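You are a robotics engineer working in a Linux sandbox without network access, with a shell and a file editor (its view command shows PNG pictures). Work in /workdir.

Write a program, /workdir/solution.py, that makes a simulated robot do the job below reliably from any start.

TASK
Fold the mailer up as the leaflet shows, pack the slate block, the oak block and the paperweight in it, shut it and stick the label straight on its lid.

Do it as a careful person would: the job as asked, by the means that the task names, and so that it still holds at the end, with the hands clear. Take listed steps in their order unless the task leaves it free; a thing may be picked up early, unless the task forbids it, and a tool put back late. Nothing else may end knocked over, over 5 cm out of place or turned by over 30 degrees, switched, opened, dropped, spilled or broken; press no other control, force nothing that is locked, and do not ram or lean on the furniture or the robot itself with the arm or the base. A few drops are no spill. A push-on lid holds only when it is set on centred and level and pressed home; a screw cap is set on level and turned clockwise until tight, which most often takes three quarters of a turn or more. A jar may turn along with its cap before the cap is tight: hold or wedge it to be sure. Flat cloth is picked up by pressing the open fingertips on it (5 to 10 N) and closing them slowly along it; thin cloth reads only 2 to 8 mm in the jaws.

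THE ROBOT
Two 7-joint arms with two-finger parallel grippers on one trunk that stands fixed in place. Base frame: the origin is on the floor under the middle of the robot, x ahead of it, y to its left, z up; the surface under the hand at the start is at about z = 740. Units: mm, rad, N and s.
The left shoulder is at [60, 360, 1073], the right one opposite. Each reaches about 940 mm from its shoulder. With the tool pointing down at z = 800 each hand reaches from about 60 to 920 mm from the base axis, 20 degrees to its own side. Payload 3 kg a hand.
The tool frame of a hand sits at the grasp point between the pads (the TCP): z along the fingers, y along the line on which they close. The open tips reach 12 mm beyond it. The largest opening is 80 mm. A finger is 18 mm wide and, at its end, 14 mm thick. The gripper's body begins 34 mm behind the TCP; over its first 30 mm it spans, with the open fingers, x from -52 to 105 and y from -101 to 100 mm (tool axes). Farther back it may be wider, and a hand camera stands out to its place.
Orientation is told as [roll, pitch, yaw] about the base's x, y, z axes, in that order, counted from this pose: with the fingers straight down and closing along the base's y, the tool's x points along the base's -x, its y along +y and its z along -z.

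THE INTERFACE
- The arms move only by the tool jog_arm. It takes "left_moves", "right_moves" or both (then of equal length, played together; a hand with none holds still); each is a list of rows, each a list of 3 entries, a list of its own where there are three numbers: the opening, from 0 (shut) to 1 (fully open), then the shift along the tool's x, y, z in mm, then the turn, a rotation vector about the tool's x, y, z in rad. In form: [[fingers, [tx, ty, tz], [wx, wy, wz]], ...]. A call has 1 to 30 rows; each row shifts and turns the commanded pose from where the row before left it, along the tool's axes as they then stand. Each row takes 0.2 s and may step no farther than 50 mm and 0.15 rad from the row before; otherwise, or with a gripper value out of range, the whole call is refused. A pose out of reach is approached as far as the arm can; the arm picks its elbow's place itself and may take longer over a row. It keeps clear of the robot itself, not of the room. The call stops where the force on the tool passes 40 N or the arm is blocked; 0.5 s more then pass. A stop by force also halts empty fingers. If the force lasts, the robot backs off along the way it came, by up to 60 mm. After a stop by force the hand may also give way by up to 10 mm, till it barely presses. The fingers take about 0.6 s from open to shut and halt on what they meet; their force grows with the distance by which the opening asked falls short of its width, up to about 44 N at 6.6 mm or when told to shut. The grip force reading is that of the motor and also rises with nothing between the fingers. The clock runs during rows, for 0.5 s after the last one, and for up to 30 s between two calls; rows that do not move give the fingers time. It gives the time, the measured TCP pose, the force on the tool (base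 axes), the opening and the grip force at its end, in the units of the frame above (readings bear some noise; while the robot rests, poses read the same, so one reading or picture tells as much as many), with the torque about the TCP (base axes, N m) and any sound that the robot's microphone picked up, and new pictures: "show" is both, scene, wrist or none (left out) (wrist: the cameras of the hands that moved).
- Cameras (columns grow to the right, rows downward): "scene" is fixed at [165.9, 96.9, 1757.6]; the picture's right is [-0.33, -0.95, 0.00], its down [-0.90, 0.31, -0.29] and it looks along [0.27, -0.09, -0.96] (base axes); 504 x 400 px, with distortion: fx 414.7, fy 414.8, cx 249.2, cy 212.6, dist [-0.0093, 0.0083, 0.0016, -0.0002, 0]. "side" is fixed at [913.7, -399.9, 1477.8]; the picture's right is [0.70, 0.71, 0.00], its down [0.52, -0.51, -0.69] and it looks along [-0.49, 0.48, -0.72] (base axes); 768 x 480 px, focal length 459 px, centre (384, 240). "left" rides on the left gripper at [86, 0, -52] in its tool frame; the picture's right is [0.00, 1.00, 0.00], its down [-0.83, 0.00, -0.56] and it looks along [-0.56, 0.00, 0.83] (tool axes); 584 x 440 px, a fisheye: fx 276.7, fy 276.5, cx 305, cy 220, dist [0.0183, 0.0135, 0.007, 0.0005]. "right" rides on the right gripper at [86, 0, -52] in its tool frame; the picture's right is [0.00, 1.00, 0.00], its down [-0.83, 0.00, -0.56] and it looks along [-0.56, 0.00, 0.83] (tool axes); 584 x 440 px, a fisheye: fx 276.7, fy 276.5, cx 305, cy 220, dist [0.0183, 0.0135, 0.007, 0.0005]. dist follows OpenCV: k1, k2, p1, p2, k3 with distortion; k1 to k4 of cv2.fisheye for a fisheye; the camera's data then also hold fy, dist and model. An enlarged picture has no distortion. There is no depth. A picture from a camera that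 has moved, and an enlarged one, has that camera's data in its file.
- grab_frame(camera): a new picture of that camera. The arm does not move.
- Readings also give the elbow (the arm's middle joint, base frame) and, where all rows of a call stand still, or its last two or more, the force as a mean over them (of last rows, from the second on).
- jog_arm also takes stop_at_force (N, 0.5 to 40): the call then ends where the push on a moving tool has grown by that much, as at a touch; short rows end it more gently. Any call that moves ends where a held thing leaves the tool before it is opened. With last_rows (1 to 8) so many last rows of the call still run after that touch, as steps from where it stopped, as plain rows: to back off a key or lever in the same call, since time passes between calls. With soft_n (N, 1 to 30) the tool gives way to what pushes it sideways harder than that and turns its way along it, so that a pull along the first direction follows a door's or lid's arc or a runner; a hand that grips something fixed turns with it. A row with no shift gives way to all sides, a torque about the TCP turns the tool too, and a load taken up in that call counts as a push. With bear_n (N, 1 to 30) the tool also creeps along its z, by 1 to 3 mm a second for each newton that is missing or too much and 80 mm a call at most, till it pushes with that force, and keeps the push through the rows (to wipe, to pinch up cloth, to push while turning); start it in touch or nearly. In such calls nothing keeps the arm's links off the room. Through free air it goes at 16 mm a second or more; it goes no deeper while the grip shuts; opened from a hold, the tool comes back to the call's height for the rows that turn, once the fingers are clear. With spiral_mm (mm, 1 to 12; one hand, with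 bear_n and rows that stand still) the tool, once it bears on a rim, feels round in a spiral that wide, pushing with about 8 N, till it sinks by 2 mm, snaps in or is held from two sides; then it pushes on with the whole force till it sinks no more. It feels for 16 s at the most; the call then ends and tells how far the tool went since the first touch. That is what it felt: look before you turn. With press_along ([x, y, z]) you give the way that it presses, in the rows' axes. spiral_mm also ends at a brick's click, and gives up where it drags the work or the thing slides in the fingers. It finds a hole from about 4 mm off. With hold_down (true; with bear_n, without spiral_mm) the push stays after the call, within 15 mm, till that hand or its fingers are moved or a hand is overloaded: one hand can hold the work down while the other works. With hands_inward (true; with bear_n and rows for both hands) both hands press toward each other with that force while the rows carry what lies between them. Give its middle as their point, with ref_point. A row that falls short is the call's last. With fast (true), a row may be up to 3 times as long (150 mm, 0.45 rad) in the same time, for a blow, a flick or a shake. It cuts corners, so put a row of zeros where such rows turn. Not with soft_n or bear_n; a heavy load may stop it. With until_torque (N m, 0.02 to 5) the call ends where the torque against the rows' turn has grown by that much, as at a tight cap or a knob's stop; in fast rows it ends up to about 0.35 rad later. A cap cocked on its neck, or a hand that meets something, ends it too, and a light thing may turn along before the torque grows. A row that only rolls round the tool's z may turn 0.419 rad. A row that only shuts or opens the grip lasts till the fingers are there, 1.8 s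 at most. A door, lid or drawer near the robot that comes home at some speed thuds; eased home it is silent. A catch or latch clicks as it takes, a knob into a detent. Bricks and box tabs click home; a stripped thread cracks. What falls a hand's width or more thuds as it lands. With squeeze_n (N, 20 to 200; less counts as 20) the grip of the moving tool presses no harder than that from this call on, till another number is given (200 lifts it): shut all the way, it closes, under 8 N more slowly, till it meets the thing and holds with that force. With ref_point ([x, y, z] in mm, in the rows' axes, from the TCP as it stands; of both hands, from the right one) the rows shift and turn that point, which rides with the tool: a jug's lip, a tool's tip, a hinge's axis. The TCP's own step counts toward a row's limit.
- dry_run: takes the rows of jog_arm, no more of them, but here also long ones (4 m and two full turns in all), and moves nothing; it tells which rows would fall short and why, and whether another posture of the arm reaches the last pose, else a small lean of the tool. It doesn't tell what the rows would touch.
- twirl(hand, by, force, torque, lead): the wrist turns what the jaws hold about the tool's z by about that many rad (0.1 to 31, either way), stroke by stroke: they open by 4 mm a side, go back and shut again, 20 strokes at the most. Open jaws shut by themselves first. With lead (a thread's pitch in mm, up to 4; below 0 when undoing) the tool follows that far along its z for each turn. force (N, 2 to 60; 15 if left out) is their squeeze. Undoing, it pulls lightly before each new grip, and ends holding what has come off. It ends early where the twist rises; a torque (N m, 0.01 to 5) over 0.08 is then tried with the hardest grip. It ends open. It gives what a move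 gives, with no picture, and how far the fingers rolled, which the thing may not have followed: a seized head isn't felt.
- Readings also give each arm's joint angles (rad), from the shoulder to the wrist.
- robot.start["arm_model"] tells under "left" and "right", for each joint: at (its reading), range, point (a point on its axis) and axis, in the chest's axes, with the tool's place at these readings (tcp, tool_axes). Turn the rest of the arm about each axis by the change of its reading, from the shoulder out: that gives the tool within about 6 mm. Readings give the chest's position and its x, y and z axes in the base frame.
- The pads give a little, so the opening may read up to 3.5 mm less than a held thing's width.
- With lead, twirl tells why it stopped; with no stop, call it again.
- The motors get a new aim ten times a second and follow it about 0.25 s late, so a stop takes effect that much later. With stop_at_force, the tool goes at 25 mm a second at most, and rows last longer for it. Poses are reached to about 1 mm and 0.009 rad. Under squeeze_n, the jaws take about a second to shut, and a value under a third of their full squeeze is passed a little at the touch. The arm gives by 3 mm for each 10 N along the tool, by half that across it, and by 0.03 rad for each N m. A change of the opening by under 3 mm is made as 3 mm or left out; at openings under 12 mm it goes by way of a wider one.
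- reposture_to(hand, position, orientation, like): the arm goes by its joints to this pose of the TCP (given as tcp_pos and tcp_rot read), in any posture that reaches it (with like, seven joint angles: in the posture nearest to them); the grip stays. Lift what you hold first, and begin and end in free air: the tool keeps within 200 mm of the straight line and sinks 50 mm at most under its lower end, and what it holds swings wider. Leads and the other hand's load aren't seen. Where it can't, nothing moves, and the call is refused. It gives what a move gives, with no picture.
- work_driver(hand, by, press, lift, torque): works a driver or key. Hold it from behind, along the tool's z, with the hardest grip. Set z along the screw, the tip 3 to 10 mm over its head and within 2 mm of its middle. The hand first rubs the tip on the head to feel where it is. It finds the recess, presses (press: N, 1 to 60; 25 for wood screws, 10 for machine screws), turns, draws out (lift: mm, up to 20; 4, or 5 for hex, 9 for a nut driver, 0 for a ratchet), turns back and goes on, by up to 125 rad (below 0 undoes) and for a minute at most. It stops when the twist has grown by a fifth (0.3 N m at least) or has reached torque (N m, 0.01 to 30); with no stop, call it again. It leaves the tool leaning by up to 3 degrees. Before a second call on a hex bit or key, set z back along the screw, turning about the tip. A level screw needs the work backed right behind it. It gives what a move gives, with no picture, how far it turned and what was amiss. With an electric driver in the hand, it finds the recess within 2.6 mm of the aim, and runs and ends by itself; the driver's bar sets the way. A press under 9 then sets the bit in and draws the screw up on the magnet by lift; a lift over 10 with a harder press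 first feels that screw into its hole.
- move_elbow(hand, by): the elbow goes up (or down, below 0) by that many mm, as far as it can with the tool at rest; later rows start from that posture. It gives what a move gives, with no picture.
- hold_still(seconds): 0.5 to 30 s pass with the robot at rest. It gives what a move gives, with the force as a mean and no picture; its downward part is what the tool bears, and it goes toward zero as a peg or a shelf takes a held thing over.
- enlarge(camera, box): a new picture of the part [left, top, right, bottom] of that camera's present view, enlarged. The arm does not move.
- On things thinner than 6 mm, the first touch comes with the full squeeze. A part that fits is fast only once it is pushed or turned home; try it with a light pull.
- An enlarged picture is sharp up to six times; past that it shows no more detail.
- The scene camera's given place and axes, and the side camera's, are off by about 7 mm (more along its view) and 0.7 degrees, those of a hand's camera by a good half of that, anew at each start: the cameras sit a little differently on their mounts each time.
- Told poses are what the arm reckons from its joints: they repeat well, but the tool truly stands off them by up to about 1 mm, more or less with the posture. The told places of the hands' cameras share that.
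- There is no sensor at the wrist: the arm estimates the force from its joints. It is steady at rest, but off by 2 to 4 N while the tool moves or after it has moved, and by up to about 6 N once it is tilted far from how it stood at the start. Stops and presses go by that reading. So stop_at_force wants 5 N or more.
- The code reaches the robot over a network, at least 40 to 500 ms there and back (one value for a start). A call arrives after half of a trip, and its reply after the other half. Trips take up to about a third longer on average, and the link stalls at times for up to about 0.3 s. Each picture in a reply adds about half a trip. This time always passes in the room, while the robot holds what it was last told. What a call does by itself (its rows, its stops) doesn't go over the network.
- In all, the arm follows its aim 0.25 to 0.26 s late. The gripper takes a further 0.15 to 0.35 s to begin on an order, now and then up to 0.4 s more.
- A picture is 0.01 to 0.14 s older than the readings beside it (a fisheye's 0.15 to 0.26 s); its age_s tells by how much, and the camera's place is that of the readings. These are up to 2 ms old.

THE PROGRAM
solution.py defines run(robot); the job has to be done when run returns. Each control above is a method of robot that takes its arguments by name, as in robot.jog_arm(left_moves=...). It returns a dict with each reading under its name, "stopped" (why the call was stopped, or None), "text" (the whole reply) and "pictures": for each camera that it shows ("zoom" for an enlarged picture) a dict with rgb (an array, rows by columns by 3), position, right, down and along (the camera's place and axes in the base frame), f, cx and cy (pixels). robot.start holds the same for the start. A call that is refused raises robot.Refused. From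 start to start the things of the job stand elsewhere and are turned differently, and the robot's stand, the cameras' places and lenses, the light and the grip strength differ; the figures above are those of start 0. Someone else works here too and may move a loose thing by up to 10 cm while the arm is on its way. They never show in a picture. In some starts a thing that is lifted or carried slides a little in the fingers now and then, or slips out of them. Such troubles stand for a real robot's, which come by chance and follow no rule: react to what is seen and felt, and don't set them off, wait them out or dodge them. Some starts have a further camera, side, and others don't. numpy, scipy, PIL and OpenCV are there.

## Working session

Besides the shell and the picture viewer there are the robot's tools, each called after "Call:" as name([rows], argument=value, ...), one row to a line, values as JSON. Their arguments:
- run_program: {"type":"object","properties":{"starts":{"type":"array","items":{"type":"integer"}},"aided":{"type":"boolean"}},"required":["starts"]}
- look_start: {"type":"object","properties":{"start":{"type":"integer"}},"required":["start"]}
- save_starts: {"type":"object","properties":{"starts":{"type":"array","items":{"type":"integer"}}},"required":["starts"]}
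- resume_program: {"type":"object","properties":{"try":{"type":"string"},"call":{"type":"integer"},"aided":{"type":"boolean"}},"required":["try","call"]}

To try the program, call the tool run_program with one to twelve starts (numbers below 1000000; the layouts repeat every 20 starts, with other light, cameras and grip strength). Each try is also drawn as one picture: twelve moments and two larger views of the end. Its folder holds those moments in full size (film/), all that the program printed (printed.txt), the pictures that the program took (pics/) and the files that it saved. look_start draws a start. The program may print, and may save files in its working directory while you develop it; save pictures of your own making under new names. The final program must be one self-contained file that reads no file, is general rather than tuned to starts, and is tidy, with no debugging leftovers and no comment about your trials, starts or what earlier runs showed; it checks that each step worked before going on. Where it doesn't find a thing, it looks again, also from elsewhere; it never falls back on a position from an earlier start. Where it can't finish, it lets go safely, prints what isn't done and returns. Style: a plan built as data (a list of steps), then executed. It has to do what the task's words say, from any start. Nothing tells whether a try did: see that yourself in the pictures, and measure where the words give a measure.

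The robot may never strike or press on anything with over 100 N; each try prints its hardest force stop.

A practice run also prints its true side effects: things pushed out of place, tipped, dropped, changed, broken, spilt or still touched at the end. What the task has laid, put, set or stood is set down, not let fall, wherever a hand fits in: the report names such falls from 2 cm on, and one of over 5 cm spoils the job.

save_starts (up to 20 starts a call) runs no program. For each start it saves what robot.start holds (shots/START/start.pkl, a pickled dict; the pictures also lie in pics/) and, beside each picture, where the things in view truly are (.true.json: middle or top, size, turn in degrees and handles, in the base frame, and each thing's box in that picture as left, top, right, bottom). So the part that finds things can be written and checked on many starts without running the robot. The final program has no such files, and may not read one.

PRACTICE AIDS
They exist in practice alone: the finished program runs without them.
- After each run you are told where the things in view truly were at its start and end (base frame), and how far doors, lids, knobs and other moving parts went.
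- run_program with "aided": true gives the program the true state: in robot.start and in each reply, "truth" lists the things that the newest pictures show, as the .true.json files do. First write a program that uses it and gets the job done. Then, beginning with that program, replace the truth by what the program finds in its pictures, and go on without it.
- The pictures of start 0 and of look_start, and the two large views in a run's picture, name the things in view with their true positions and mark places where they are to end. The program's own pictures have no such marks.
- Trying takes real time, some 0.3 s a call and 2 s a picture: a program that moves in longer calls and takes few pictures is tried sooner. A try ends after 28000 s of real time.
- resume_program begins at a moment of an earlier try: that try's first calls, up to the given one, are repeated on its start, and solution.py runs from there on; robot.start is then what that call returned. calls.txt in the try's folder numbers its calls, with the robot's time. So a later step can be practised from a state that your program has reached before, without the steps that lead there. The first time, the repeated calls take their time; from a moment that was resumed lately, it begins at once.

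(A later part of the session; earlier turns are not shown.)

```bash
cd /workdir; cat src/25_arms.py src/40_folds.py
```

```text
# ================================================================ moving the arms

class Arms:
    """Moves the hands through poses given in the base frame, and keeps the latest readings."""

    def __init__(self, robot):
        self.robot, self.last = robot, robot.start
        self.aim = {hand: (*self.pose(hand), FULL if self.width(hand) > 78 else self.width(hand)) for hand in HANDS}
        self.heard = ''

    def pose(self, hand):
        return vec(*self.last[hand + '_tcp_pos']), Rotation.from_euler('xyz', self.last[hand + '_tcp_rot']).as_matrix() @ DOWN

    def push(self, hand):
        return -vec(*self.last[hand + '_wrist_force'])

    def width(self, hand):
        return self.last[hand + '_gripper_width']

    def holds(self, hand):
        return self.aim[hand][2] == 0 and self.width(hand) > .8

    def joints(self):
        return {hand: vec(*self.last[hand + '_joint angles']) for hand in HANDS}

    def call(self, name, **arguments):
        try:
            self.last = {**self.last, **getattr(self.robot, name)(**arguments)}
        except self.robot.Refused as refusal:
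            raise Setback(f'{name} was refused: {refusal}')
        self.heard += ' '.join(line for line in self.last['text'].split('\n') if 'heard' in line)

    def take_pose_as_aim(self, *hands):
        for hand in hands:
            self.aim[hand] = (*self.pose(hand), self.aim[hand][2])

    def go(self, paths, speed=45., turn=.145, **options):
        """Plays the paths. Returns whether a touch that was asked for ended them."""
        rows = in_step(self.aim, paths, speed, turn)
        while rows:
            moves = {hand + '_moves': [] for hand in paths}
            for row in rows[:30]:
                for hand, (p, R, opening) in row.items():
                    start, axes, _ = self.aim[hand]
                    moves[hand + '_moves'].append([float(np.clip(opening / FULL, 0, 1)), (axes.T @ (p - start)).tolist(),
                                                   Rotation.from_matrix(axes.T @ R).as_rotvec().tolist()])
                self.aim.update(row)
            self.call('jog_arm', **moves, **options)
            stop = self.last['stopped']
            if stop or 'out of reach' in self.last['text']:
                self.take_pose_as_aim(*paths)
                if stop and 'as much as was asked' in stop:
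                    return True
                if not stop or 'left the tool' not in stop:
                    raise Setback(stop or 'a pose was out of reach')
                if not all(path[-1][2] == 0 for path in paths.values()):
                    return self.go({hand: path[-1:] for hand, path in paths.items()}, speed, turn, **options)
                raise Mishap('the jaws lost what they held')
            rows = rows[30:]
        return False

    def swing(self, hand, pose, posture):
        """Goes by the joints to a pose in free air."""
        angles = Rotation.from_matrix(pose[1] @ DOWN).as_euler('xyz')
        self.call('reposture_to', hand=hand, position=pose[0].tolist(), orientation=angles.tolist(), like=posture.tolist())
        if self.last['stopped'] or np.linalg.norm(self.pose(hand)[0] - pose[0]) > 5:
            self.take_pose_as_aim(hand)
            raise Setback(self.last['stopped'] or 'a pose was not reached')
        self.aim[hand] = (*pose[:2], self.aim[hand][2])


# ================================================================ plans for folding
# Each is written for the working hand at the mailer's +x end; the other end is its mirror image.

LOW, HIGH = 150., 300.          # heights for crossing over the flat blank and over the upright lid


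def grip(hand, pose, least=.8, most=6.):
    """Shuts the jaws and makes sure that something of the right thickness is in them."""
    def check(job):
        if not least <= job.arms.width(hand) <= most:
            raise Setback(f'the {hand} jaws shut to {job.arms.width(hand):.0f} mm')
    return [move(hand, opened(pose, 0), 10, squeeze_n=200), Call(check)]


def bear_down(hand, pose, force, forward=0.):
    return [Touch(hand, pose), Press(hand, vec(0, -forward, -force))]


def let_up(hand, pose):
    return move(hand, shifted(pose, z=14), 4)


# ---------------------------------------------------------------- the front wall

def floor_hold(x, turn):
    return tip_at(vec(x, 28, BOARD), -Z, attitude(turn - 90, 33, turn + 90), FULL)


def loosen_front(angles, holder, worker, turn, force=14.):
    """Lifts the front wall's edge off the table by the friction of a pad's corner, till the crease gives."""
    R = attitude(-65)
    corner = R @ vec(np.sign(R[1, 0]) * 8.6, finger_towards(R, -Y) * FULL / 2, 12)

    def edge(wall, overlap, z=.6):
        return on_panel('front', {'front': wall}, 78, FRONT_EDGE + overlap) - corner + z * Z, R, FULL

    def bear_on_edge(job):
        before = job.push(worker)
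        job.move({worker: [edge(0, 6)]}, 1.5)
        job.offset[worker] += np.clip((force - (job.push(worker) - before) @ Y) / 1.3, -1, 10) * Y

    hold, on_floor = floor_hold(30, turn), tip_at(vec(40, -25, BOARD), -Z, R, FULL)
    return [Reach(worker, shifted(on_floor, z=7), LOW), Touch(worker, on_floor),
            move(worker, [shifted(on_floor, z=30), edge(0, -10, 30), edge(0, -10, 3)], 25),
            Reach(holder, shifted(hold, z=7), LOW), *bear_down(holder, hold, 24, 5),
            move(worker, [edge(0, -8), edge(0, -3)], 3), Call(bear_on_edge), move(worker, edge(0, 6), 1.5),
            move(worker, [edge(wall, 6) for wall in (8, 12, 20, 24, 28, 32, 36, 40)], 3),
            move(worker, [edge(30, 4), edge(20, 2), edge(14, -3), edge(14, -20), edge(14, -20, 30)], 4),
            let_up(holder, hold)]


def raise_front(angles, holder, worker, turn, skew):
    """Gets a fingertip under the loosened wall and folds it far enough over that it springs back upright."""
    def behind(wall, overlap=None):
        R = attitude(skew * np.interp(wall, [90, 141], [25, 12]) - 90, 8, -90 if skew > 0 else -122)
        frame = panel_frame('front', {'front': wall})[0]
        edge = on_panel('front', {'front': wall}, 80 if skew > 0 else np.interp(wall, [40, 100], [35, 72]), FRONT_EDGE)
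        overlap = np.interp(wall, [30, 70, 90], [6, 4, 1.5]) if overlap is None else overlap
        depth, push, finger = np.interp(wall, [8, 14, 40, 80], [5, 8, 8, 12]), frame[:, 2], finger_towards(R, -X)
        if R[:, 2] @ push >= 0:
            return tip_at(edge + depth * frame[:, 1] + overlap * push, push, R, FULL, finger)
        across = unit(np.cross(R[:, 2], np.cross(-frame[:, 1], push)))
        return tip_at(edge + depth * R[:, 2] + overlap * across, across, R, FULL, finger)

    hold = floor_hold(-40, turn)
    return [Reach(holder, shifted(hold, z=7), LOW), Reach(worker, shifted(behind(8, -10), z=6), LOW),
            *bear_down(holder, hold, 20), move(worker, [behind(8, -10), behind(8)], 3),
            move(worker, [behind(wall) for wall in (14, 22, 30)], 4), move(worker, [behind(wall) for wall in (40, 50, 60)], 6),
            move(worker, [behind(wall) for wall in range(70, 131, 10)], 10), move(worker, behind(143), 4), Wait(8),
            move(worker, [behind(wall) for wall in range(125, 64, -15)]
                 + [shifted(behind(65), y=-10), shifted(behind(65), y=-10, z=60)], 14),
            let_up(holder, hold)]


def front_pinch(angles, x=-52, lean=25, depth=18):
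    """The jaws astride the front wall, clear of the work at the +x end."""
    return (on_panel('front', angles, x, FRONT_EDGE + depth, BOARD / 2),
            rot(X, 90 - angles['front']) @ attitude(180, lean, 180), 50)


def take_front(hand, pinch, height):
    before = shifted(pinch, y=-15)
    return [Reach(hand, backed(before, 50), height), move(hand, [before, pinch], 15), *grip(hand, pinch)]


def leave_front(hand, pinch):
    before = shifted(pinch, y=-15)
    return [move(hand, pinch, 10), move(hand, [before, backed(before, 55)], 20)]


def tilted(pinch, angle, lift):
    """The pinch that tips the whole mailer up about the foot of its front wall."""
    foot, turn = vec(0, -51.5, BOARD / 2), rot(X, angle)
    return foot + turn @ (pinch[0] - foot) + lift * Z, turn @ pinch[1], 0


def tip_up(hand, pinch, *tilts):
    return [PutBack(hand, [move(hand, opened(pinch, 0), 10, turn=.07)]),
            move(hand, [tilted(pinch, *tilt) for tilt in tilts], 15, turn=.1)]


def slide(world, side, holder, way):
    """Draws the mailer over the table by its front wall, through these places."""
    pinch = front_pinch(world.angles)
    path = [BASE.local_pose(place.seen_from(side).pose(shifted(opened(pinch, 0), z=2))) for place in way]
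    return [Within(world.mailer.seen_from(side)), *take_front(holder, pinch, HIGH if world.angles['back'] > 20 else LOW),
            Within(BASE), move(holder, path, 15, turn=.07),
            Within(way[-1].seen_from(side)), move(holder, opened(pinch, 0), 4), *leave_front(holder, pinch)]


# ---------------------------------------------------------------- the back wall

def raise_back(angles, holder, worker):
    """Tips the blank up to get a finger under the tuck, then swings the back wall over by that long lever."""
    def lever(wall, bend=1., out=0):
        R = attitude(-90, np.interp(wall, [15, 60, 120], [56, 50, 40]), 0)
        chain, finger = {'back': wall, 'lid': 10 * bend, 'tuck': 2 * bend}, finger_towards(R, X)
        edge = on_panel('tuck', chain, 77.5 + out - np.interp(wall, [60, 110], [0, 6]), np.interp(wall, [30, 70, 120], [245, 258, 250]))
        corners = list(product((-8.7, 8.7), (0, finger * 14), (0, 22)))
        return edge - support(R, corners, panel_normal('tuck', chain)) - R @ vec(0, finger * FULL / 2, -10), R, FULL

    pinch = front_pinch(angles, -30, 0, 20)
    on_floor = tip_at(vec(-45, 0, BOARD), -Z, attitude(-90, 14, 90), 50)
    on_flap = tip_at(vec(-175, 0, BOARD), -Z, attitude(180, 20, 180), 66)
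    return [*take_front(holder, pinch, LOW), *tip_up(holder, pinch, (5, 30), (42, 40)),
            Reach(worker, lever(13, 0, 55), 170), move(worker, lever(13, 0), 15),
            move(holder, [tilted(pinch, 25, 25), tilted(pinch, 0, 0)], 15, turn=.1), *leave_front(holder, pinch),
            Reach(holder, shifted(on_floor, z=25), 130), move(holder, shifted(on_floor, z=7), 6), *bear_down(holder, on_floor, 16),
            move(worker, [lever(wall) for wall in (10, 16, 25, 35, 45, 55, 66)], 18),
            move(worker, [lever(50, .6), lever(38, .3), lever(28, .1)], 25), let_up(holder, on_floor),
            Reach(holder, shifted(on_flap, z=7), 130), *bear_down(holder, on_flap, 18),
            move(worker, [lever(wall, min(1, (wall - 20) / 40)) for wall in range(40, 131, 10)], 18),
            move(worker, lever(139), 8), Wait(8),
            move(worker, [lever(wall, (wall - 75) / 60) for wall in range(130, 70, -10)] + [lever(70, 0), lever(70, 0, 70)], 25),
            let_up(holder, on_flap)]


# ---------------------------------------------------------------- the side walls

def fold_ears(angles, holder, worker):
    """Hooks each ear part of the way in, then folds both over so that they spring back square."""
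    def between(x, y, opening, turn=0):
        R = attitude(180 + turn, 54, turn)
        return vec(x, y, 18) - 12 * R[:, 2], R, opening

    def hook(end, ear, radius, opening=0, turn=0):
        R, cos, sin = between(0, 0, 0, turn)[1], np.cos(np.radians(ear)), np.sin(np.radians(ear))
        point = vec(90 + radius * cos + 1.5 * sin, end * (52 - radius * sin + 1.5 * cos), 18)
        return tip_at(point, vec(-sin, -end * cos, 0), R, opening, finger_towards(R, end * Y) if opening else 0)

    def back(ear, radius):
        return hook(1, ear, radius, np.interp(ear, [0, 30, 50, 70], [66, 52, 36, 30]), np.interp(ear, [30, 90], [0, 22]))

    def front(ear, radius):
        return hook(-1, ear, radius)

    pinch = front_pinch(angles)
    return [*take_front(holder, pinch, HIGH), Reach(worker, shifted(between(163, 27, 72), z=10), HIGH),
            move(worker, between(118, 27, 72), 15),
            move(worker, [back(*at) for at in ((0, 26), (30, 28), (50, 32), (70, 35), (92, 34))], 8),
            move(worker, [back(65, 37), back(40, 38), shifted(back(35, 38), x=40)], 15),
            move(worker, [shifted(front(0, 26), 45, -20), shifted(front(0, 26), y=-20)], 25),
            move(worker, [front(*at) for at in ((0, 26), (30, 28), (50, 30), (70, 32), (90, 30))], 8),
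            move(worker, [front(65, 32), front(38, 34), shifted(front(35, 34), x=35)], 15),
            move(worker, between(150, 2, 70), 20),
            *[move(worker, between(x, 0, opening), 8)
              for x, opening in ((118, 70), (112, 50), (100, 30), (85, 20), (72, 20), (72, 40), (69, 56))],
            Wait(8), move(worker, between(72, 0, 20), 10), move(worker, [between(135, 0, 20), shifted(between(175, 0, 20), z=60)], 15),
            *leave_front(holder, pinch)]


def side_angles(outer, rolled):
    rim = min(.55 * rolled, 90)
    return {('outer', 1): outer, ('rim', 1): rim, ('inner', 1): rolled - rim}


def raise_side(angles, holder, worker):
    """Lifts the mailer to get a pad under the side flap's end, and creases the outer wall upward."""
    def under(outer, bend=1., out=0):
        R, flap = attitude(-90, np.interp(outer, [30, 80], [40, 22]), 0), side_angles(outer, 14 * bend)
        edge = on_panel(('inner', 1), flap, FLAP_EDGE, -20) + out * X
        return (edge - support(R, [(0, 0, 0), (0, 0, 18)], panel_normal(('inner', 1), flap))
                - R @ vec(0, finger_towards(R, X) * FULL / 2, -6), R, FULL)

    pinch = front_pinch(angles)
    return [*take_front(holder, pinch, HIGH), *tip_up(holder, pinch, (20, 40)),
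            Reach(worker, under(10, 0, 40), HIGH), move(worker, under(10, 0), 15), move(holder, opened(pinch, 0), 10, turn=.07),
            move(worker, [under(12, .5)] + [under(outer) for outer in (18, 30, 45, 60, 80)], 12),
            move(worker, [under(60, .6), under(40, 0), under(30, 0), under(30, 0, 35), shifted(under(30, 0, 35), z=50)], 20),
            *leave_front(holder, pinch)]


def roll_side(angles, holder, worker):
    """Rolls the inner wall over the ears and presses its tab home. Until one side is locked the back wall
    leans outward, so the holding hand then keeps it upright by the tuck."""
    def rolling(outer, rolled):
        R, flap = attitude(-90, np.interp(rolled, [0, 90, 135], [20, 12, 0]), 0), side_angles(outer, rolled)
        push, finger = panel_normal(('inner', 1), flap), finger_towards(R, -X)
        if rolled < 20:
            return (on_panel(('inner', 1), flap, FLAP_EDGE, -22) - support(R, [(0, 0, 0), (0, -finger * 5.5, 22)], push)
                    - R @ vec(0, finger * 45.5, -10), R, 52)
        return tip_at(on_panel(('inner', 1), flap, 167.1 + np.interp(rolled, [20, 90, 135], [43, 47, 56]), -22), push, R, 52, finger)

    def cupping(outer, lean, opening):
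        """For a flap that is half rolled: one pad stands it up while the other finger comes over it."""
        R = attitude(-90, lean, 0)
        top = on_panel(('outer', 1), side_angles(outer, 0), 149, -22)
        return top - R @ vec(0, finger_towards(R, X) * opening / 2, 12), R, opening

    def astride(opening, x, z=41):
        return vec(x, -22, z), attitude(-90), opening

    def press_home(job):
        """The squeeze lays the wall flat, with its tab over the slot, and the palm pushes it in as the jaws part.
        A tab that digs into the floor on the way comes free when they ease off."""
        def squeeze(z):
            job.move({worker: [astride(0, 90, z)] * 4}, 5, {'squeeze_n': 200})
            return job.arms.width(worker) < 11

        def part(z, lower):
            job.move({worker: [astride(12, 90, between) for between in np.linspace(z, lower, 7)[1:]]}, 2)

        def bear(opening, z, force):
            while z > 18 and (tare - job.push(worker))[2] < (12 if 'click' in job.arms.heard else force):
                z -= 1.5
                job.move({worker: [astride(opening, 90, z)]}, 1, {'squeeze_n': 20})
            return z

        job.arms.heard, tare, pressed = '', job.push(worker), 0
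        for _ in range(6):
            if squeeze(39):
                part(39, 33)
                if 'click' not in job.arms.heard and squeeze(33):
                    z, pressed = bear(0, 33, 25), pressed + 1
                    part(z, z - .6)
                    bear(12, z - .6, 28)
                    job.wait(4)
                job.move({worker: [astride(12, 90)]}, 3)
            if 'click' in job.arms.heard or pressed > 1 and rolled > 150:
                job.world = job.world.with_latched(job.frame.side)
                return
            job.move({worker: [astride(job.arms.width(worker) + 5, 88)] * 3}, 5)
        raise Setback('the tab of the inner wall did not click home')

    def by_tuck(wall, opening=0, forward=0):
        return on_panel('tuck', {'back': wall}, -45, TUCK_EDGE - 20, BOARD / 2), rot(X, wall - 90 + forward) @ attitude(180), opening

    if angles['outer', -1] < 75:
        pinch, upright = by_tuck(angles['back'], 70, min(14, 90 - angles['back'])), shifted(by_tuck(88.5), z=-1)
        hold = [Reach(holder, backed(pinch, 40), HIGH), move(holder, pinch, 15), *grip(holder, pinch),
                move(holder, [by_tuck(wall) for wall in np.linspace(angles['back'], 82, 3)[1:]] + [upright], 10)]
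        let_go = [move(holder, opened(upright, 40), 10), move(holder, backed(opened(upright, 40), 50), 20)]
    else:
        hold, let_go = take_front(holder, front_pinch(angles), HIGH), leave_front(holder, front_pinch(angles))
    outer, rolled = angles['outer', 1], angles['rim', 1] + angles['inner', 1]
    if rolled > 150:
        roll = [Reach(worker, astride(52, 69.5, 100), HIGH)]
    elif rolled > 65:
        roll = [Reach(worker, shifted(cupping(outer - 12, 40, FULL), 60, 0, 50), HIGH), move(worker, cupping(outer - 12, 40, FULL), 12),
                move(worker, [cupping(wall, 40, FULL) for wall in np.linspace(outer, 90, 4)], 6),
                move(worker, [cupping(90, lean, opening) for lean, opening in ((40, 66), (40, 52), (25, 52), (10, 52))], 8),
                move(worker, rolling(90, 128), 8)]
    else:
        roll = [Reach(worker, shifted(rolling(38, 0), x=20), HIGH),
                move(worker, [rolling(*at) for at in ((38, 0), (50, 6), (70, 12), (90, 15), (90, 30), (90, 50))], 10),
                move(worker, [rolling(90, part) for part in (70, 90, 110, 128)], 8)]
    return [*hold, *roll, move(worker, [astride(opening, 95.5 - opening / 2) for opening in (52, 52, 42, 42, 32, 32, 22, 22)], 5),
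            Call(press_home), move(worker, [astride(24, 90)] * 2, 3), move(worker, astride(24, 90, 106), 15), *let_go]


# ---------------------------------------------------------------- the lid
# Nothing latches the lid: the spring of its wings and its tuck holds it, so these are creased no further than need be.

def lid_angles(lid, tuck=0, wing=0):
    return {'back': 90, 'lid': lid, 'tuck': tuck, ('wing', 1): wing}


def tuck_pinch(lid, tuck, opening=0, ahead=0):
    """The jaws astride the tuck's edge at the -x end, where turning it is mostly a roll of the wrist."""
    return (on_panel('tuck', lid_angles(lid, tuck), -58, LID_EDGE + 44, BOARD / 2),
            rot(X, lid + tuck + ahead) @ attitude(0, 70, 180), opening)


def take_tuck(hand, angles):
    pinch = tuck_pinch(angles['lid'], angles['tuck'], 60)
    return [Reach(hand, backed(pinch, 55), HIGH), move(hand, pinch, 15), *grip(hand, pinch)]


def leave_tuck(hand, lid, tuck):
    pinch = tuck_pinch(lid, tuck, 60)
    return [move(hand, opened(pinch, 0), 12, turn=.1), move(hand, pinch, 10), move(hand, backed(pinch, 70), 20)]


def crease_tuck(angles, holder, worker):
    """Here the holding hand is at the +x end."""
    pinch = mirrored(front_pinch(angles))
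    return [*take_front(holder, pinch, HIGH), *take_tuck(worker, angles),
            move(worker, [tuck_pinch(lid, tuck, ahead=3) for lid, tuck in ((-3, 12), (-6, 25), (-9, 45), (-11, 65), (-12, 86))], 12, turn=.1),
            Wait(6), *leave_tuck(worker, -2, 52), *leave_front(holder, pinch)]


def crease_lid(angles, worker):
    return [*take_tuck(worker, angles),
            move(worker, [tuck_pinch(lid, tuck) for lid, tuck in ((20, 28), (35, 22), (50, 20), (62, 20))], 12, turn=.1),
            Wait(8), move(worker, tuck_pinch(48, 30), 12, turn=.1), *leave_tuck(worker, 36, 42)]


def on_wing(wing, lid):
    R, bent = rot(X, .7 * lid) @ attitude(-90, 32, 0), lid_angles(lid, wing=wing)
    return tip_at(on_panel(('wing', 1), bent, 127, 177), panel_normal(('wing', 1), bent), R, FULL, finger_towards(R, -X))


def crease_wing(angles, holder, worker):
    lid = 14
    return [*take_tuck(holder, angles), move(holder, tuck_pinch(lid, 22), 12, turn=.1),
            Reach(worker, shifted(on_wing(-15, lid), 30, 0, 60), HIGH), move(worker, on_wing(-15, lid), 20),
            move(worker, [on_wing(wing, lid) for wing in (0, 20, 40, 60, 80, 92)], 8),
            move(worker, [on_wing(60, lid), on_wing(35, lid), shifted(on_wing(35, lid), 30, 0, 80)], 12),
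            *leave_tuck(holder, 28, 42)]


def put_wings_in(angles, holder, worker):
    """Both hands press the wings square and draw the lid down till the side walls have them."""
    def both(poses, speed):
        return Move({worker: poses, holder: [mirrored(pose) for pose in poses]}, speed, {'turn': .06})

    start = shifted(on_wing(25, angles['lid']), 20, 0, 50)
    return [Reach(worker, start, HIGH), Reach(holder, mirrored(start), HIGH), both([on_wing(25, angles['lid'])], 15),
            both([on_wing(*at) for at in ((55, 24), (75, 20), (95, 20), (95, 30), (95, 40), (70, 40))], 6),
            both([shifted(on_wing(70, 40), 25), shifted(on_wing(70, 40), 70, 0, 90)], 15)]


def shut_lid(angles, holder, worker):
    """Rolls the tuck down with one finger and shuts the lid with the other."""
    def on_tuck(lid, tuck, radius, back=0, opening=None):
        R, bent = rot(X, -back) @ attitude(0), lid_angles(lid, tuck)
        point = on_panel('tuck', bent, 22, LID_EDGE + radius)
        if opening is None:
            hinge, corner = on_panel('lid', bent, 0, 118.3), on_panel('lid', bent, 0, LID_EDGE)
            opening = np.interp(point[2], [hinge[2], corner[2]], [hinge[1], corner[1]]) - point[1]
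        return point - R @ vec(0, finger_towards(R, -Y) * opening / 2, 12), R, opening

    def on_lid(lid, spare):
        point = on_panel('lid', lid_angles(lid), 22, LID_EDGE - 48)
        opening = point[1] - on_panel('lid', lid_angles(lid), 0, LID_EDGE, BOARD / 2)[1] + BOARD / 2 + spare
        return point + vec(0, -opening / 2, 12), attitude(0), opening

    start = on_tuck(angles['lid'], min(angles['tuck'] - 8, 60), 46, 15, 78)
    rolling = ((40, 55, 46, 10, 78), (42, 70, 46, 5, 78), (44, 85, 46, 0, 78), (46, 100, 46, 0, 78), (48, 113, 44), (55, 113, 36), (62, 112, 28))
    closing = ((66, 8), (72, 12), (80, 14), (86, 16), (90, 16))
    R = attitude(180, 22, 180)
    rim = vec(-96.5, 7, 69.5) - 12 * R[:, 2], R, 56
    return [Reach(holder, backed(rim, 30), HIGH), move(holder, shifted(rim, z=6), 8), *bear_down(holder, rim, 14),
            Reach(worker, shifted(start, z=30), HIGH), move(worker, start, 10),
            *[move(worker, [on_tuck(*at)] * 2, 5) for at in rolling], *[move(worker, [on_lid(*at)] * 2, 4) for at in closing],
            move(worker, shifted(on_lid(90, 16), z=-6), 2), Wait(10), move(worker, shifted(on_lid(90, 16), z=6), 3),
            move(worker, shifted(on_lid(90, 16), z=60), 15), move(holder, backed(rim, 14), 4), move(holder, backed(rim, 50), 15)]
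```

```bash
cd /workdir; cat src/30_vision.py src/35_eyes.py
```

```text
# ================================================================ pictures

CAMERAS = ('scene', *HANDS)


def ramp(values, low, high):
    return np.clip((values - low) / (high - low), 0, 1)


def closed(image, size):
    """The image with its dips filled where they are narrower than `size` pixels."""
    return cv2.morphologyEx(image, cv2.MORPH_CLOSE, np.ones((2 * round(size / 2) + 1,) * 2, np.uint8))


class View:
    """A picture, its camera, and which of its pixels are free of the robot."""

    def __init__(self, camera, picture, balls, opening, error):
        self.camera, self.rgb = camera, np.float32(picture['rgb'])
        self.told = vec(*picture['position']), np.array([picture[axis] for axis in ('right', 'down', 'along')]).T
        self.focal, self.centre = vec(picture['f'], picture.get('fy', picture['f'])), vec(picture['cx'], picture['cy'])
        self.fisheye = 'fish' in str(picture.get('model'))
        self.dist = np.zeros(5) if picture.get('dist') is None else vec(*picture['dist'])
        self.correct(error)
        self.free = np.ones(self.rgb.shape[:2], np.uint8)
        if camera in HANDS:
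            down, right = np.indices(self.free.shape) - self.centre[::-1, None, None]
            self.free[(down > 165) | (down > 66) & (abs(right) > 1.1 * opening) | (np.hypot(down, right) > 290)] = 0
        for ball, pixel in zip(balls, self.project(balls[:, :3])):
            ray = ball[:3] - self.position
            if ray @ self.axes[:, 2] > 40:
                depth = .8 * np.linalg.norm(ray) if self.fisheye else ray @ self.axes[:, 2]
                cv2.circle(self.free, tuple(map(int, pixel)), int(self.focal[0] * (ball[3] + 16) / depth), 0, -1)
        self.find_clues()

    def correct(self, error):
        """`error` is the camera's shift (mm) and turn (degrees) from its told place, in its own axes."""
        position, axes = self.told
        self.position, self.axes = position + axes @ error[:3], axes @ Rotation.from_rotvec(error[3:], degrees=True).as_matrix()

    def project(self, points):
        """The pixels of these points; far outside the picture for those that lie behind the camera."""
        local = (np.asarray(points) - self.position) @ self.axes
        plane, k = local[..., :2] / np.maximum(local[..., 2:], 1e-3), self.dist
        squared = (plane ** 2).sum(-1, keepdims=True) + 1e-12
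        if self.fisheye:
            angle = np.arctan(np.sqrt(squared))
            plane = plane * angle * np.polyval([*k[::-1], 1], angle ** 2) / np.sqrt(squared)
        else:
            tangential, near = vec(k[3], k[2]), np.minimum(squared, 1.2)
            plane = plane * (np.polyval([k[4], k[1], k[0], 1], near) + 2 * np.clip(plane @ tangential, -1, 1)[..., None]) + near * tangential
        return np.clip(plane * self.focal + self.centre, -2000, 2000)

    def pixel_size(self, points):
        return np.linalg.norm(points - self.position, axis=-1) / self.focal[0]

    def sample(self, image, points, outside=0.):
        return at_pixels(image, self.project(points), outside)

    def where_free(self, image, points):
        """The image's values at these points, and NaN where they are hidden."""
        return self.sample(np.where(self.free.reshape(self.free.shape + (1,) * (image.ndim - 2)), image, np.nan), points, np.nan)

    def table_white(self):
        """The colour of the brighter part of the table's middle or, where that is out of sight, of the picture."""
        colours = self.where_free(self.rgb, level_grid(np.arange(460, 760, 8.), np.arange(-240, 520, 8.), 0)).reshape(-1, 3)
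        colours = colours[np.isfinite(colours[:, 0])]
        if len(colours) < 400:
            colours = self.rgb[self.free > 0]
        return np.median(colours[colours[:, 0] >= np.percentile(colours[:, 0], 55)], 0)

    def find_clues(self):
        """Scales the colours so that the table is white, and works out the signs of the things."""
        linear = (self.rgb + 8) / np.float32(self.table_white() + 8)
        red, green, blue = cv2.split(linear)
        grey, size = linear.mean(2), 1.3 * (self.position[2] - TABLE) / self.focal[0]
        self.greenness, warmth = np.log(green / np.maximum(red, blue)), np.log(red / blue)
        is_green, is_warm, shade = ramp(self.greenness, .06, .2), ramp(closed(warmth, 8 / size), .15, .36), -np.log(grey)
        lit = np.log(closed(cv2.blur(grey, (5, 5)), 85 / size))
        self.pattern, self.pallor = closed(warmth, 14 / size) - warmth, np.where(is_green < .3, np.log(blue), np.nan)
        self.clues = {'green': Clue(is_green, green - np.maximum(red, blue), .03),
                      'warm': Clue(is_warm * (1 - is_green), closed(red - blue, 8 / size), .08),
                      'dark': Clue(ramp(closed((shade + lit) * (1 - is_green), 8 / size), .22, .5) * (1 - is_warm),
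                                   closed(-grey, 8 / size), .08),
                      'black': Clue(ramp(shade, .45, .8) * (1 - is_green), -grey, .08),
                      'white': Clue(1 - ramp(shade, .3, .6), closed(grey, 5 / size), .1)}


# For each pixel: how likely it shows a thing, a value that falls across the thing's outline, and the least fall that counts.
Clue = namedtuple('Clue', 'likely value least')


def at_pixels(image, pixels, outside=0.):
    grid = np.float32(pixels if pixels.ndim == 3 else pixels[None])
    values = cv2.remap(np.float32(image), grid, None, cv2.INTER_LINEAR, borderValue=(outside,) * 3)
    return values if pixels.ndim == 3 else values[0]


# ================================================================ fitting shapes to pictures

class Shape:
    """Flat faces on parts that are hinged to each other. Its state is x, y, yaw and the angle of each hinge."""

    def __init__(self, clue, faces, hinges=(), spacing=10):
        """faces: (part, corners anticlockwise as seen from outside); hinges: (parent part, pivot, axis) for the parts after the first."""
        outlines = [along_outline(corners, spacing) for _, corners in faces]
        counts = np.array([len(outline) for outline in outlines])
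        self.clue, self.hinges, self.local = clue, hinges, np.vstack(outlines)
        self.part, self.face = np.repeat([part for part, _ in faces], counts), np.repeat(np.arange(len(faces)), counts)
        self.faces = np.split(np.arange(counts.sum()), np.cumsum(counts)[:-1])
        self.next = np.concatenate([np.roll(indices, -1) for indices in self.faces])
        self.axes = np.array([Z] + [axis for _, _, axis in hinges])

    def points(self, state):
        turns = Rotation.from_rotvec(self.axes * state[2:, None], degrees=True).as_matrix()
        R, t = [turns[0]], [vec(*state[:2], TABLE)]
        for (parent, pivot, _), turn in zip(self.hinges, turns[1:]):
            R.append(R[parent] @ turn)
            t.append(t[parent] + R[parent] @ pivot - R[-1] @ pivot)
        return np.einsum('nij,nj->ni', np.array(R)[self.part], self.local) + np.array(t)[self.part]

    def draw(self, view, points):
        """The silhouette, the pixels of the points, and which of them are on faces turned to the camera."""
        pixels, mask = view.project(points), np.zeros_like(view.free)
        after = pixels[self.next]
        facing = np.bincount(self.face, pixels[:, 1] * after[:, 0] - pixels[:, 0] * after[:, 1]) > 0
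        for face in np.flatnonzero(facing):
            cv2.fillPoly(mask, [np.int32(8 * pixels[self.faces[face]])], 1, shift=3)
        return mask, pixels, facing[self.face]

    def matcher(self, views):
        """A function of the state: by how much area (mm²) the silhouettes cover the thing rather than anything else."""
        weights = [(2 * view.clues[self.clue].likely - 1) * view.free for view in views]

        def match(state):
            points, area = self.points(state), 0.
            for view, weight in zip(views, weights):
                mask = self.draw(view, points)[0]
                area += cv2.mean(weight, mask)[0] * cv2.countNonZero(mask) * view.pixel_size(vec(*state[:2], TABLE)) ** 2
            return area
        return match

    def sureness(self, views, state):
        """The share of the silhouette that shows the thing, times the share of its outline that lies on edges, in the two
        best of the views in which neither the robot nor the mailer hides it."""
        shares = []
        for view in views:
            mask, (found, _, _, tested) = self.draw(view, self.points(state))[0] * view.free, self.edges(view, state, 2)
            if tested > 4 and (self.clue == 'green' or cv2.mean(view.clues['green'].likely, mask)[0] < .3):
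                shares.append(cv2.mean(view.clues[self.clue].likely, mask)[0] * len(found) / (tested + 4))
        return np.mean(sorted(shares)[-2:] or 0)

    def edges(self, view, state, reach):
        """Looks across the silhouette, up to `reach` mm: for which points an edge is found, at which pixels,
        its normals, and how many points were in sight."""
        points, clue = self.points(state), view.clues[self.clue]
        mask, pixels, facing = self.draw(view, points)
        middle, along = (pixels + pixels[self.next]) / 2, pixels[self.next] - pixels
        length = np.linalg.norm(along, axis=1, keepdims=True) + 1e-9
        normal = along[:, ::-1] * (-1, 1) / length
        span = max(2., reach / view.pixel_size(vec(*state[:2], TABLE)))
        steps = np.arange(-span - 1.5, span + 1.6, .5)
        across = middle[:, None] + normal[:, None] * steps[:, None]
        covered = at_pixels(mask, across)
        found = np.flatnonzero(facing & (length[:, 0] > 1.5) & (at_pixels(view.free, across).min(1) > .99)
                               & (covered[:, (steps > 2) & (steps < 6)].max(1) < .5) & (covered[:, (steps < -1) & (steps > -3)].min(1) > .5))
        if not len(found):
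            return found, middle[found], normal[found], 0
        profile = sum(at_pixels(clue.value, across[found] + shift * along[found, None]) for shift in (-.33, 0, .33)) / 3
        falls, places = profile[:, :-6] - profile[:, 6:], steps[3:-3]
        peak = np.argmax(falls * (1 - .5 * (places / span) ** 2), 1)
        near = np.maximum(falls - falls[np.arange(len(found)), peak, None] / 2, 0) * (abs(places - places[peak, None]) < 2.1)
        offset, sharp = near @ places / (near.sum(1) + 1e-9), falls[np.arange(len(found)), peak] > clue.least
        return found[sharp], (middle[found] + normal[found] * offset[:, None])[sharp], normal[found[sharp]], len(found)

    def fit(self, views, state, expected, spread, reaches=(9, 5, 3), cameras=None):
        """The state whose outline lies best on the edges in the pictures, with `spread` as the doubt about the expected one.
        `cameras` holds the cameras' errors if those are to be fitted too."""
        def misses(unknowns):
            points = self.points(unknowns[:len(state)])
            middles, out = (points + points[self.next]) / 2, [(unknowns - prior) / doubt]
            for view, (found, pixels, normals, _) in zip(views, edges):
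                if cameras:
                    cameras[view.camera] = unknowns[len(state):].reshape(-1, 6)[CAMERAS.index(view.camera)]
                    view.correct(cameras[view.camera])
                miss = ((view.project(middles[found]) - pixels) * normals).sum(1)
                out.append(np.sign(miss) * np.sqrt(np.log1p(miss ** 2)) / 1.2)
            return np.concatenate(out)

        unknowns, prior, doubt = state, expected, spread
        if cameras:
            unknowns, prior = np.concatenate([state, *[cameras[camera] for camera in CAMERAS]]), np.r_[expected, np.zeros(18)]
            doubt = np.r_[spread, np.repeat([6, .6, 3, .3, 3, .3], 3)]
        for reach in reaches:
            edges = [self.edges(view, unknowns[:len(state)], reach) for view in views]
            unknowns = unknowns + least_squares(lambda change: misses(unknowns + change), 0 * unknowns, x_scale='jac', max_nfev=8, ftol=1e-3).x
            misses(unknowns)
        return unknowns[:len(state)]


def without(views, *things):
    """These views with the things, each a shape and its place, blotted out."""
    views = [copy(view) for view in views]
    for view, (shape, place) in product(views, things):
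        view.free = view.free * (cv2.dilate(shape.draw(view, shape.points(state_of(place)))[0], np.ones((7, 7), np.uint8)) == 0)
    return views


def climb(match, state, steps):
    """Tries steps {index: size} up and down, then shorter ones, for as long as the match gets better."""
    best = match(state)
    for share in (1, .35, .12):
        for _ in range(8):
            before = best
            for (index, size), sign in product(steps.items(), (1, -1)):
                other = state + sign * share * size * (np.arange(len(state)) == index)
                value = match(other)
                if value > best:
                    state, best = other, value
            if best == before:
                break
    return best, state


def best_of(results):
    return max(results, key=lambda result: result[0])


def box_shape(clue, lower, upper):
    foot = rectangle(*np.subtract(upper, lower)[:2]) + np.add(lower, upper)[:2] / 2
    sides = [[(*a, lower[2]), (*b, lower[2]), (*b, upper[2]), (*a, upper[2])] for a, b in zip(foot, np.roll(foot, -1, 0))]
    return Shape(clue, [(0, corners) for corners in [[(*corner, upper[2]) for corner in foot], *sides]], spacing=8)


def mailer_shape():
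    names, faces = list(PANELS), []
    for part, (_, _, _, outline) in enumerate(PANELS.values()):
        corners = outline if cv2.contourArea(np.float32(outline), True) > 0 else outline[::-1]
        faces += [(part, [(*corner, BOARD) for corner in corners]), (part, [(*corner, 0) for corner in corners[::-1]])]
    return Shape('green', faces, [(names.index(parent), vec(*point, BOARD / 2), axis) for parent, point, axis, _ in list(PANELS.values())[1:]])


def state_of(place, angles=None):
    return vec(place.x, place.y, place.yaw, *[angles[name] for name in HINGES if angles])


HINGES = list(PANELS)[1:]
MAILER = mailer_shape()
BLOCK_SHAPES = {name: box_shape('dark' if name == 'slate block' else 'warm', *block_box(name, None)[1:]) for name in BLOCKS}
FEEDER = box_shape('black', (-60, -18, 0), (60, 100, FEEDER_TOP))
LABEL, LID_LABEL = (Shape('white', [(0, np.c_[rectangle(LABEL_WIDTH, LABEL_LENGTH), np.full(4, z)])], spacing=6) for z in (FEEDER_TOP, 69))
LEAFLET = Shape('green', [(0, [rot(X, -LEAFLET_LEAN) @ (x, 0, z) for x, z in rectangle(420, 310) + (0, 150)])], spacing=30)


# ================================================================ finding the things

def table_edge(views, xs, ys, axis):
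    """Where, along x or y, the dark gap beside the table gives way to its top."""
    steps = []
    for view in views:
        pale = np.moveaxis(view.where_free(np.clip(view.pallor, -.55, -.15), level_grid(xs, ys, 0)), axis, 0)
        steps.append(pale[4:] - pale[:-4])
    steps = np.hstack(steps)
    seen = np.isfinite(steps).sum(1)
    strength = np.nansum(steps, 1) / np.maximum(seen, .5 * seen.max())
    return (xs, ys)[axis][2 + np.argmax(np.convolve(strength, (1, 2, 1), 'same'))]


def table_edges(views):
    """The near edge and the right one, which the bench hides from the right hand."""
    edge = table_edge([view for view in views if view.camera != 'left'], np.arange(130, 560, 5.), np.arange(-240, 500, 10.), 0)
    return edge, table_edge([view for view in views if view.camera != 'right'], np.arange(edge + 30, edge + 450, 10.), np.arange(-430, -170, 5.), 1)


def find_leaflet(views, edge):
    """By its two rows of five green drawings, with white paper above and below each."""
    marks = np.array([(x, 0, z + beside) for beside in (0, -52, 62) for x in range(-160, 161, 80) for z in (58, 190)])
    grid = level_grid(np.arange(edge + 400, edge + 760, 8.), np.arange(-200, 400, 10.), 0).reshape(-1, 3)
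    maps = [cv2.GaussianBlur(np.clip(view.greenness, -.15, .3), (0, 0), view.focal[0] / 120) for view in views]
    results = []
    for yaw in range(-120, -59, 3):
        points = grid[:, None] + marks @ Place(0, 0, yaw, lean=LEAFLET_LEAN).axes.T
        green = np.array([view.where_free(image, points) for view, image in zip(views, maps)]).reshape(len(views), -1, 3, 10)
        scores = np.nansum(green[:, :, 0] - green[:, :, 1:].max(2), (0, 2))
        results.append((scores.max(), Place(*grid[scores.argmax(), :2], yaw, lean=LEAFLET_LEAN)))
    return best_of(results)[1]


def blobs(views, world, clue, z, size, count):
    """The middles of the clearest patches of about that size on the table."""
    grid = level_grid(np.arange(world.edge + (-60 if clue == 'green' else 10), world.leaflet.x + 100, 5.), world.bench + np.arange(10, TABLE_WIDTH, 5.), z)
    maps = np.array([view.where_free(view.clues[clue].likely, grid) for view in views])
    likely, middles = np.float32(np.nansum(maps, 0) / (np.isfinite(maps).sum(0) + .3)), []
    inner, outer = (cv2.blur(likely, (side // 5,) * 2, borderType=cv2.BORDER_CONSTANT) for side in (size, 3 * size))
    score = inner - .7 * outer
    while len(middles) < count and score.max() > .1:
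        distance = np.linalg.norm(grid - grid.reshape(-1, 3)[score.argmax()], axis=2)
        middles.append(np.average(grid[distance < size], 0, likely[distance < size]))
        score[distance < 1.1 * size] = 0
    return middles


def turned_about(spot, yaws, middle=(0, 0, 0)):
    """Places, turned in these ways, that put the `middle` of a thing on the spot."""
    return [Place(*(spot - rot(Z, yaw) @ middle)[:2], yaw) for yaw in yaws]


def rigid_fit(shape, match, views, places, step):
    """How sure it is that the shape lies near one of these places, and just where."""
    state = climb(match, max(map(state_of, places), key=match), {0: step, 1: step, 2: 10})[1]
    state = shape.fit(views, state, state, vec(5, 5, 10), (step, 3))
    return shape.sureness(views, state), Place(*state)


def block_near(views, name, places):
    shape = BLOCK_SHAPES[name]
    fits = [rigid_fit(shape, shape.matcher(views), views, places, 6)]
    if name != 'slate block':
        fits.append(rigid_fit(shape, shape.matcher(views), views, [Place(fits[0][1].x, fits[0][1].y, fits[0][1].yaw + 90)], 6))
    return best_of(fits)


def speckle(views, place):
    """How strong the pattern on a block's top is: the paperweight has a white one, the oak block hardly any."""
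    top = place.points([(x, y, 17) for x in range(-16, 17, 2) for y in range(-12, 13, 2)])
    seen = sorted([(view.pixel_size(place.origin), view.where_free(view.pattern, top).mean()) for view in views])
    return np.mean([strength for _, strength in seen if np.isfinite(strength)][:2] or 0)


def find_blocks(views, world, hints):
    """The places of those blocks that are seen on the table, near the places hinted at for each or elsewhere."""
    def is_new(sureness, place):
        return (sureness > SURE and place.x > world.edge + 8 and place.y > world.bench + 10 and not world.is_in_mailer(place)
                and all(place.distance(other) > 30 for other in found.values()))

    found = {}
    for name, places in hints.items():
        unmoved = [(BLOCK_SHAPES[name].sureness(views, state_of(place)) + .15, place) for place in places]
        sureness, place = best_of([*unmoved, block_near(views, name, places)])
        if is_new(sureness, place) and min(map(place.distance, places)) < 25:
            found[name] = place
    for name in [name for name in reversed(hints) if name not in found]:
        spots = blobs(views, world, BLOCK_SHAPES[name].clue, 10, 40, 5)
        fits = [fit for fit in (block_near(views, name, turned_about(spot, range(0, 180, 20))) for spot in spots) if is_new(*fit)]
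        if fits:
            found[name] = best_of([(sureness + 2 * (name == 'paperweight') * speckle(views, place), place) for sureness, place in fits])[1]
    return {name: found[name] for name in hints if name in found}


def find_feeder(views, world):
    """It is nearly square, so it is the label that tells which way it faces."""
    body, label = FEEDER.matcher(views), LABEL.matcher(views)
    fits = [rigid_fit(FEEDER, lambda state: body(state) + 2 * label(state), views, turned_about(spot, range(0, 360, 15), (0, 41, 0)), 12)
            for spot in blobs(views, world, 'black', 45, 110, 4)]
    fits = [(sureness + LABEL.sureness(views, state_of(place)), place) for sureness, place in fits if sureness > SURE]
    if not fits:
        raise Setback('the label feeder is not to be seen')
    return best_of(fits)[1]


def search_mailer(views, world, turn):
    """Likely states anywhere on the table, with the folds of this world and turned from it by up to `turn`."""
    match, middle = MAILER.matcher(views), MAILER.points(state_of(BASE, world.angles)).mean(0) - TABLE * Z
    states = [state_of(place, world.angles) for spot in blobs(views, world, 'green', middle[2], 250, 1)
              for place in turned_about(spot, world.mailer.yaw + np.arange(-turn, turn, 15), middle)]
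    return sorted(states, key=match)[-6:]


def find_mailer(views, likely, other):
    """The mailer's state. Its folds stay as in the likely world unless the pictures clearly show otherwise."""
    def merit(state):
        return match(state) - np.interp(abs(state - expected)[3:], [0, 30, 130], [0, 450, 750]).sum()

    def placed(states):
        return best_of([climb(merit, state, {0: 12, 1: 12, 2: 5}) for state in states])[1]

    def refined(states, loose):
        state = placed(states)
        for _ in range(2):
            for index in 3 + np.flatnonzero(loose):
                angles = [state[index], expected[index], *range(0, 111, 10)]
                state = max([np.where(np.arange(len(state)) == index, angle, state) for angle in angles], key=merit)
            state = placed([state])
        state = MAILER.fit(views, state, state, np.r_[10, 10, 5, np.where(loose, 3, .5)])
        return MAILER.sureness(views, state), state

    match, expected = MAILER.matcher(views), state_of(likely.mailer, likely.angles)
    guesses = np.unique([state_of(a.mailer, b.angles) for a, b in product((likely, other), repeat=2)], axis=0)
    sureness, state = refined(guesses, [abs(likely.angles[hinge] - other.angles[hinge]) > 8 or hinge in ('back', 'lid', 'tuck')
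                                        and not likely.is_fast(hinge) for hinge in HINGES])
    if sureness < .8:
        anew = refined([state, *search_mailer(views, likely, 60), *search_mailer(views, other, 60)], [True] * len(HINGES))
        sureness, state = best_of([(sureness, state), (anew[0] - .1, anew[1])])
    if sureness < .55:
        raise Setback('the mailer is not to be seen standing on the table')
    angles = dict(zip(HINGES, state[3:]))
    for world, hinge in product((other, likely), HINGES):      # the last few degrees of a square fold hide within the outline
        if 80 < world.angles[hinge] < angles[hinge] + 14 and (hinge != 'back' or likely.latched):
            angles[hinge] = world.angles[hinge]
    return Place(*state[:3]), angles


def covered_floor(views, mailer):
    """How much of the floor is hidden by what lies on it (mm²)."""
    floor, view = mailer.points([(x, y, 19) for x in range(-78, 79, 2) for y in range(-36, 37, 2)]), next(v for v in views if v.camera == 'scene')
    return 4 * np.nansum(1 - view.where_free(view.clues['green'].likely, floor))


def label_on_lid(views, mailer):
    """The label's place, if it is seen on the lid."""
    places = [Place(*mailer.points((x, y, 0))[:2], mailer.yaw) for x in range(-45, 46, 15) for y in (-6, 6)]
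    sureness, place = rigid_fit(LID_LABEL, LID_LABEL.matcher(views), views, places, 3)
    return place if sureness > SURE and (abs(mailer.local(place.origin)[:2]) < (70, 30)).all() else None


def interpret(views, likely, other, strict):
    """The world that these pictures show. Unless `strict`, a block that was last handled may be hidden where it should be."""
    views = without(views, (LEAFLET, likely.leaflet))
    feeder = find_feeder(views, likely) if likely.feeder is NOWHERE else likely.feeder
    views = without(views, (FEEDER, feeder))
    hints = {name: [world.blocks[name] for world in (likely, other) if name in world.blocks] for name in BLOCKS}
    hints = {name: places for name, places in hints.items() if places}
    mailer, angles = find_mailer(without(views, *[(BLOCK_SHAPES[name], place) for name in hints for place in hints[name]]), likely, other)
    world = replace(likely, feeder=feeder, mailer=mailer, angles=angles, filled=covered_floor(views, mailer))
    world.blocks = find_blocks(views, world, hints)
    for name, places in hints.items():
        if name in world.blocks or len(places) == 1 and world.filled > likely.filled + 400:
            continue
        if places[0] is NOWHERE or strict and likely.blocks.get(name) is not other.blocks.get(name):
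            raise Setback(f'the {name} is not to be seen')
        if name in likely.blocks:
            world.blocks[name] = places[0]
    if likely.label or other.label:
        world.label = label_on_lid(views, mailer)
    return world


SURE, NOWHERE = .5, Place(-2000, 0, 0)


class Eyes:
    """Takes pictures, and tells from them how things stand."""

    def __init__(self, arms, linkages):
        self.arms, self.linkages = arms, linkages
        self.errors = {camera: np.zeros(6) for camera in CAMERAS}

    def views(self, cameras=CAMERAS):
        balls, views = {hand: self.linkages[hand].balls(joints[None])[0] for hand, joints in self.arms.joints().items()}, []
        for camera in cameras:
            self.arms.call('grab_frame', camera=camera)
            views.append(View(camera, self.arms.last['pictures'][camera], np.vstack([balls[hand] for hand in HANDS if hand != camera]),
                              self.arms.width(camera) if camera in HANDS else 0, self.errors[camera]))
        return views

    def bare_table(self, views):
        """A world of the table, the leaflet and the flat blank."""
        edge, bench = table_edges(views)
        world = World(BASE, dict.fromkeys(HINGES, 0.), {}, NOWHERE, edge, bench, find_leaflet(views, edge))
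        views = without(views, (LEAFLET, world.leaflet))
        match, states = MAILER.matcher(views), search_mailer(views, world, 180)
        if not states:
            raise Setback('the mailer is not to be seen')
        return replace(world, mailer=Place(*best_of([climb(match, state, {0: 30, 1: 30, 2: 8}) for state in states])[1][:3]))

    def calibrate(self, views, world):
        """Finds how the cameras truly sit from their pictures of the flat blank."""
        blank, state = without(views, (LEAFLET, world.leaflet)), state_of(world.mailer, world.angles)
        state = MAILER.fit(blank, state, state, np.r_[50, 50, 20, np.full(len(HINGES), .1)], (20, 12, 6, 3), self.errors)
        for view in views:
            view.correct(self.errors[view.camera])
        edge, bench = table_edges(views[-3:])
        return replace(world, mailer=Place(*state[:3]), edge=edge, bench=bench)

    def survey(self, job):
        """Looks from several sides, and again if the blank was moved meanwhile."""
        for _ in range(3):
            views = self.views()
            world = self.bare_table(views)
            for roll in (-75, 75, 0):
                job.go_to_lookouts(world, roll)
                views += self.views(HANDS if roll else CAMERAS)
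            world = self.calibrate(views, self.bare_table(views[-3:]))
            if MAILER.sureness(views[:3], state_of(world.mailer, world.angles)) > .75:
                break
        world = replace(world, blocks=dict.fromkeys(BLOCKS, NOWHERE))
        return self.look(job, world, world, views)

    def look(self, job, likely, other, views=None):
        """The world as it is now, which may be like either of these. Looks from other sides for what it misses."""
        views = views or self.views()
        for roll in (-75, 75):
            try:
                return interpret(views, likely, other, strict=True)
            except Setback:
                job.go_to_lookouts(likely, roll)
                views = self.views() + views
        return interpret(views, likely, other, strict=False)

    def block_under(self, hand, name, place):
        sureness, seen = block_near(self.views([hand]), name, [place])
        return Place(seen.x, seen.y, place.yaw + place.turn_to(seen, 180)) if sureness > SURE else None

    def label_under(self, hand, place):
        """The place of the label, if it is on the feeder."""
        views = self.views([hand])
        body, label = FEEDER.matcher(views), LABEL.matcher(views)
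        sureness, seen = rigid_fit(LABEL, lambda state: body(state) + 2 * label(state), views, [place], 5)
        return seen if sureness > .35 else None
```

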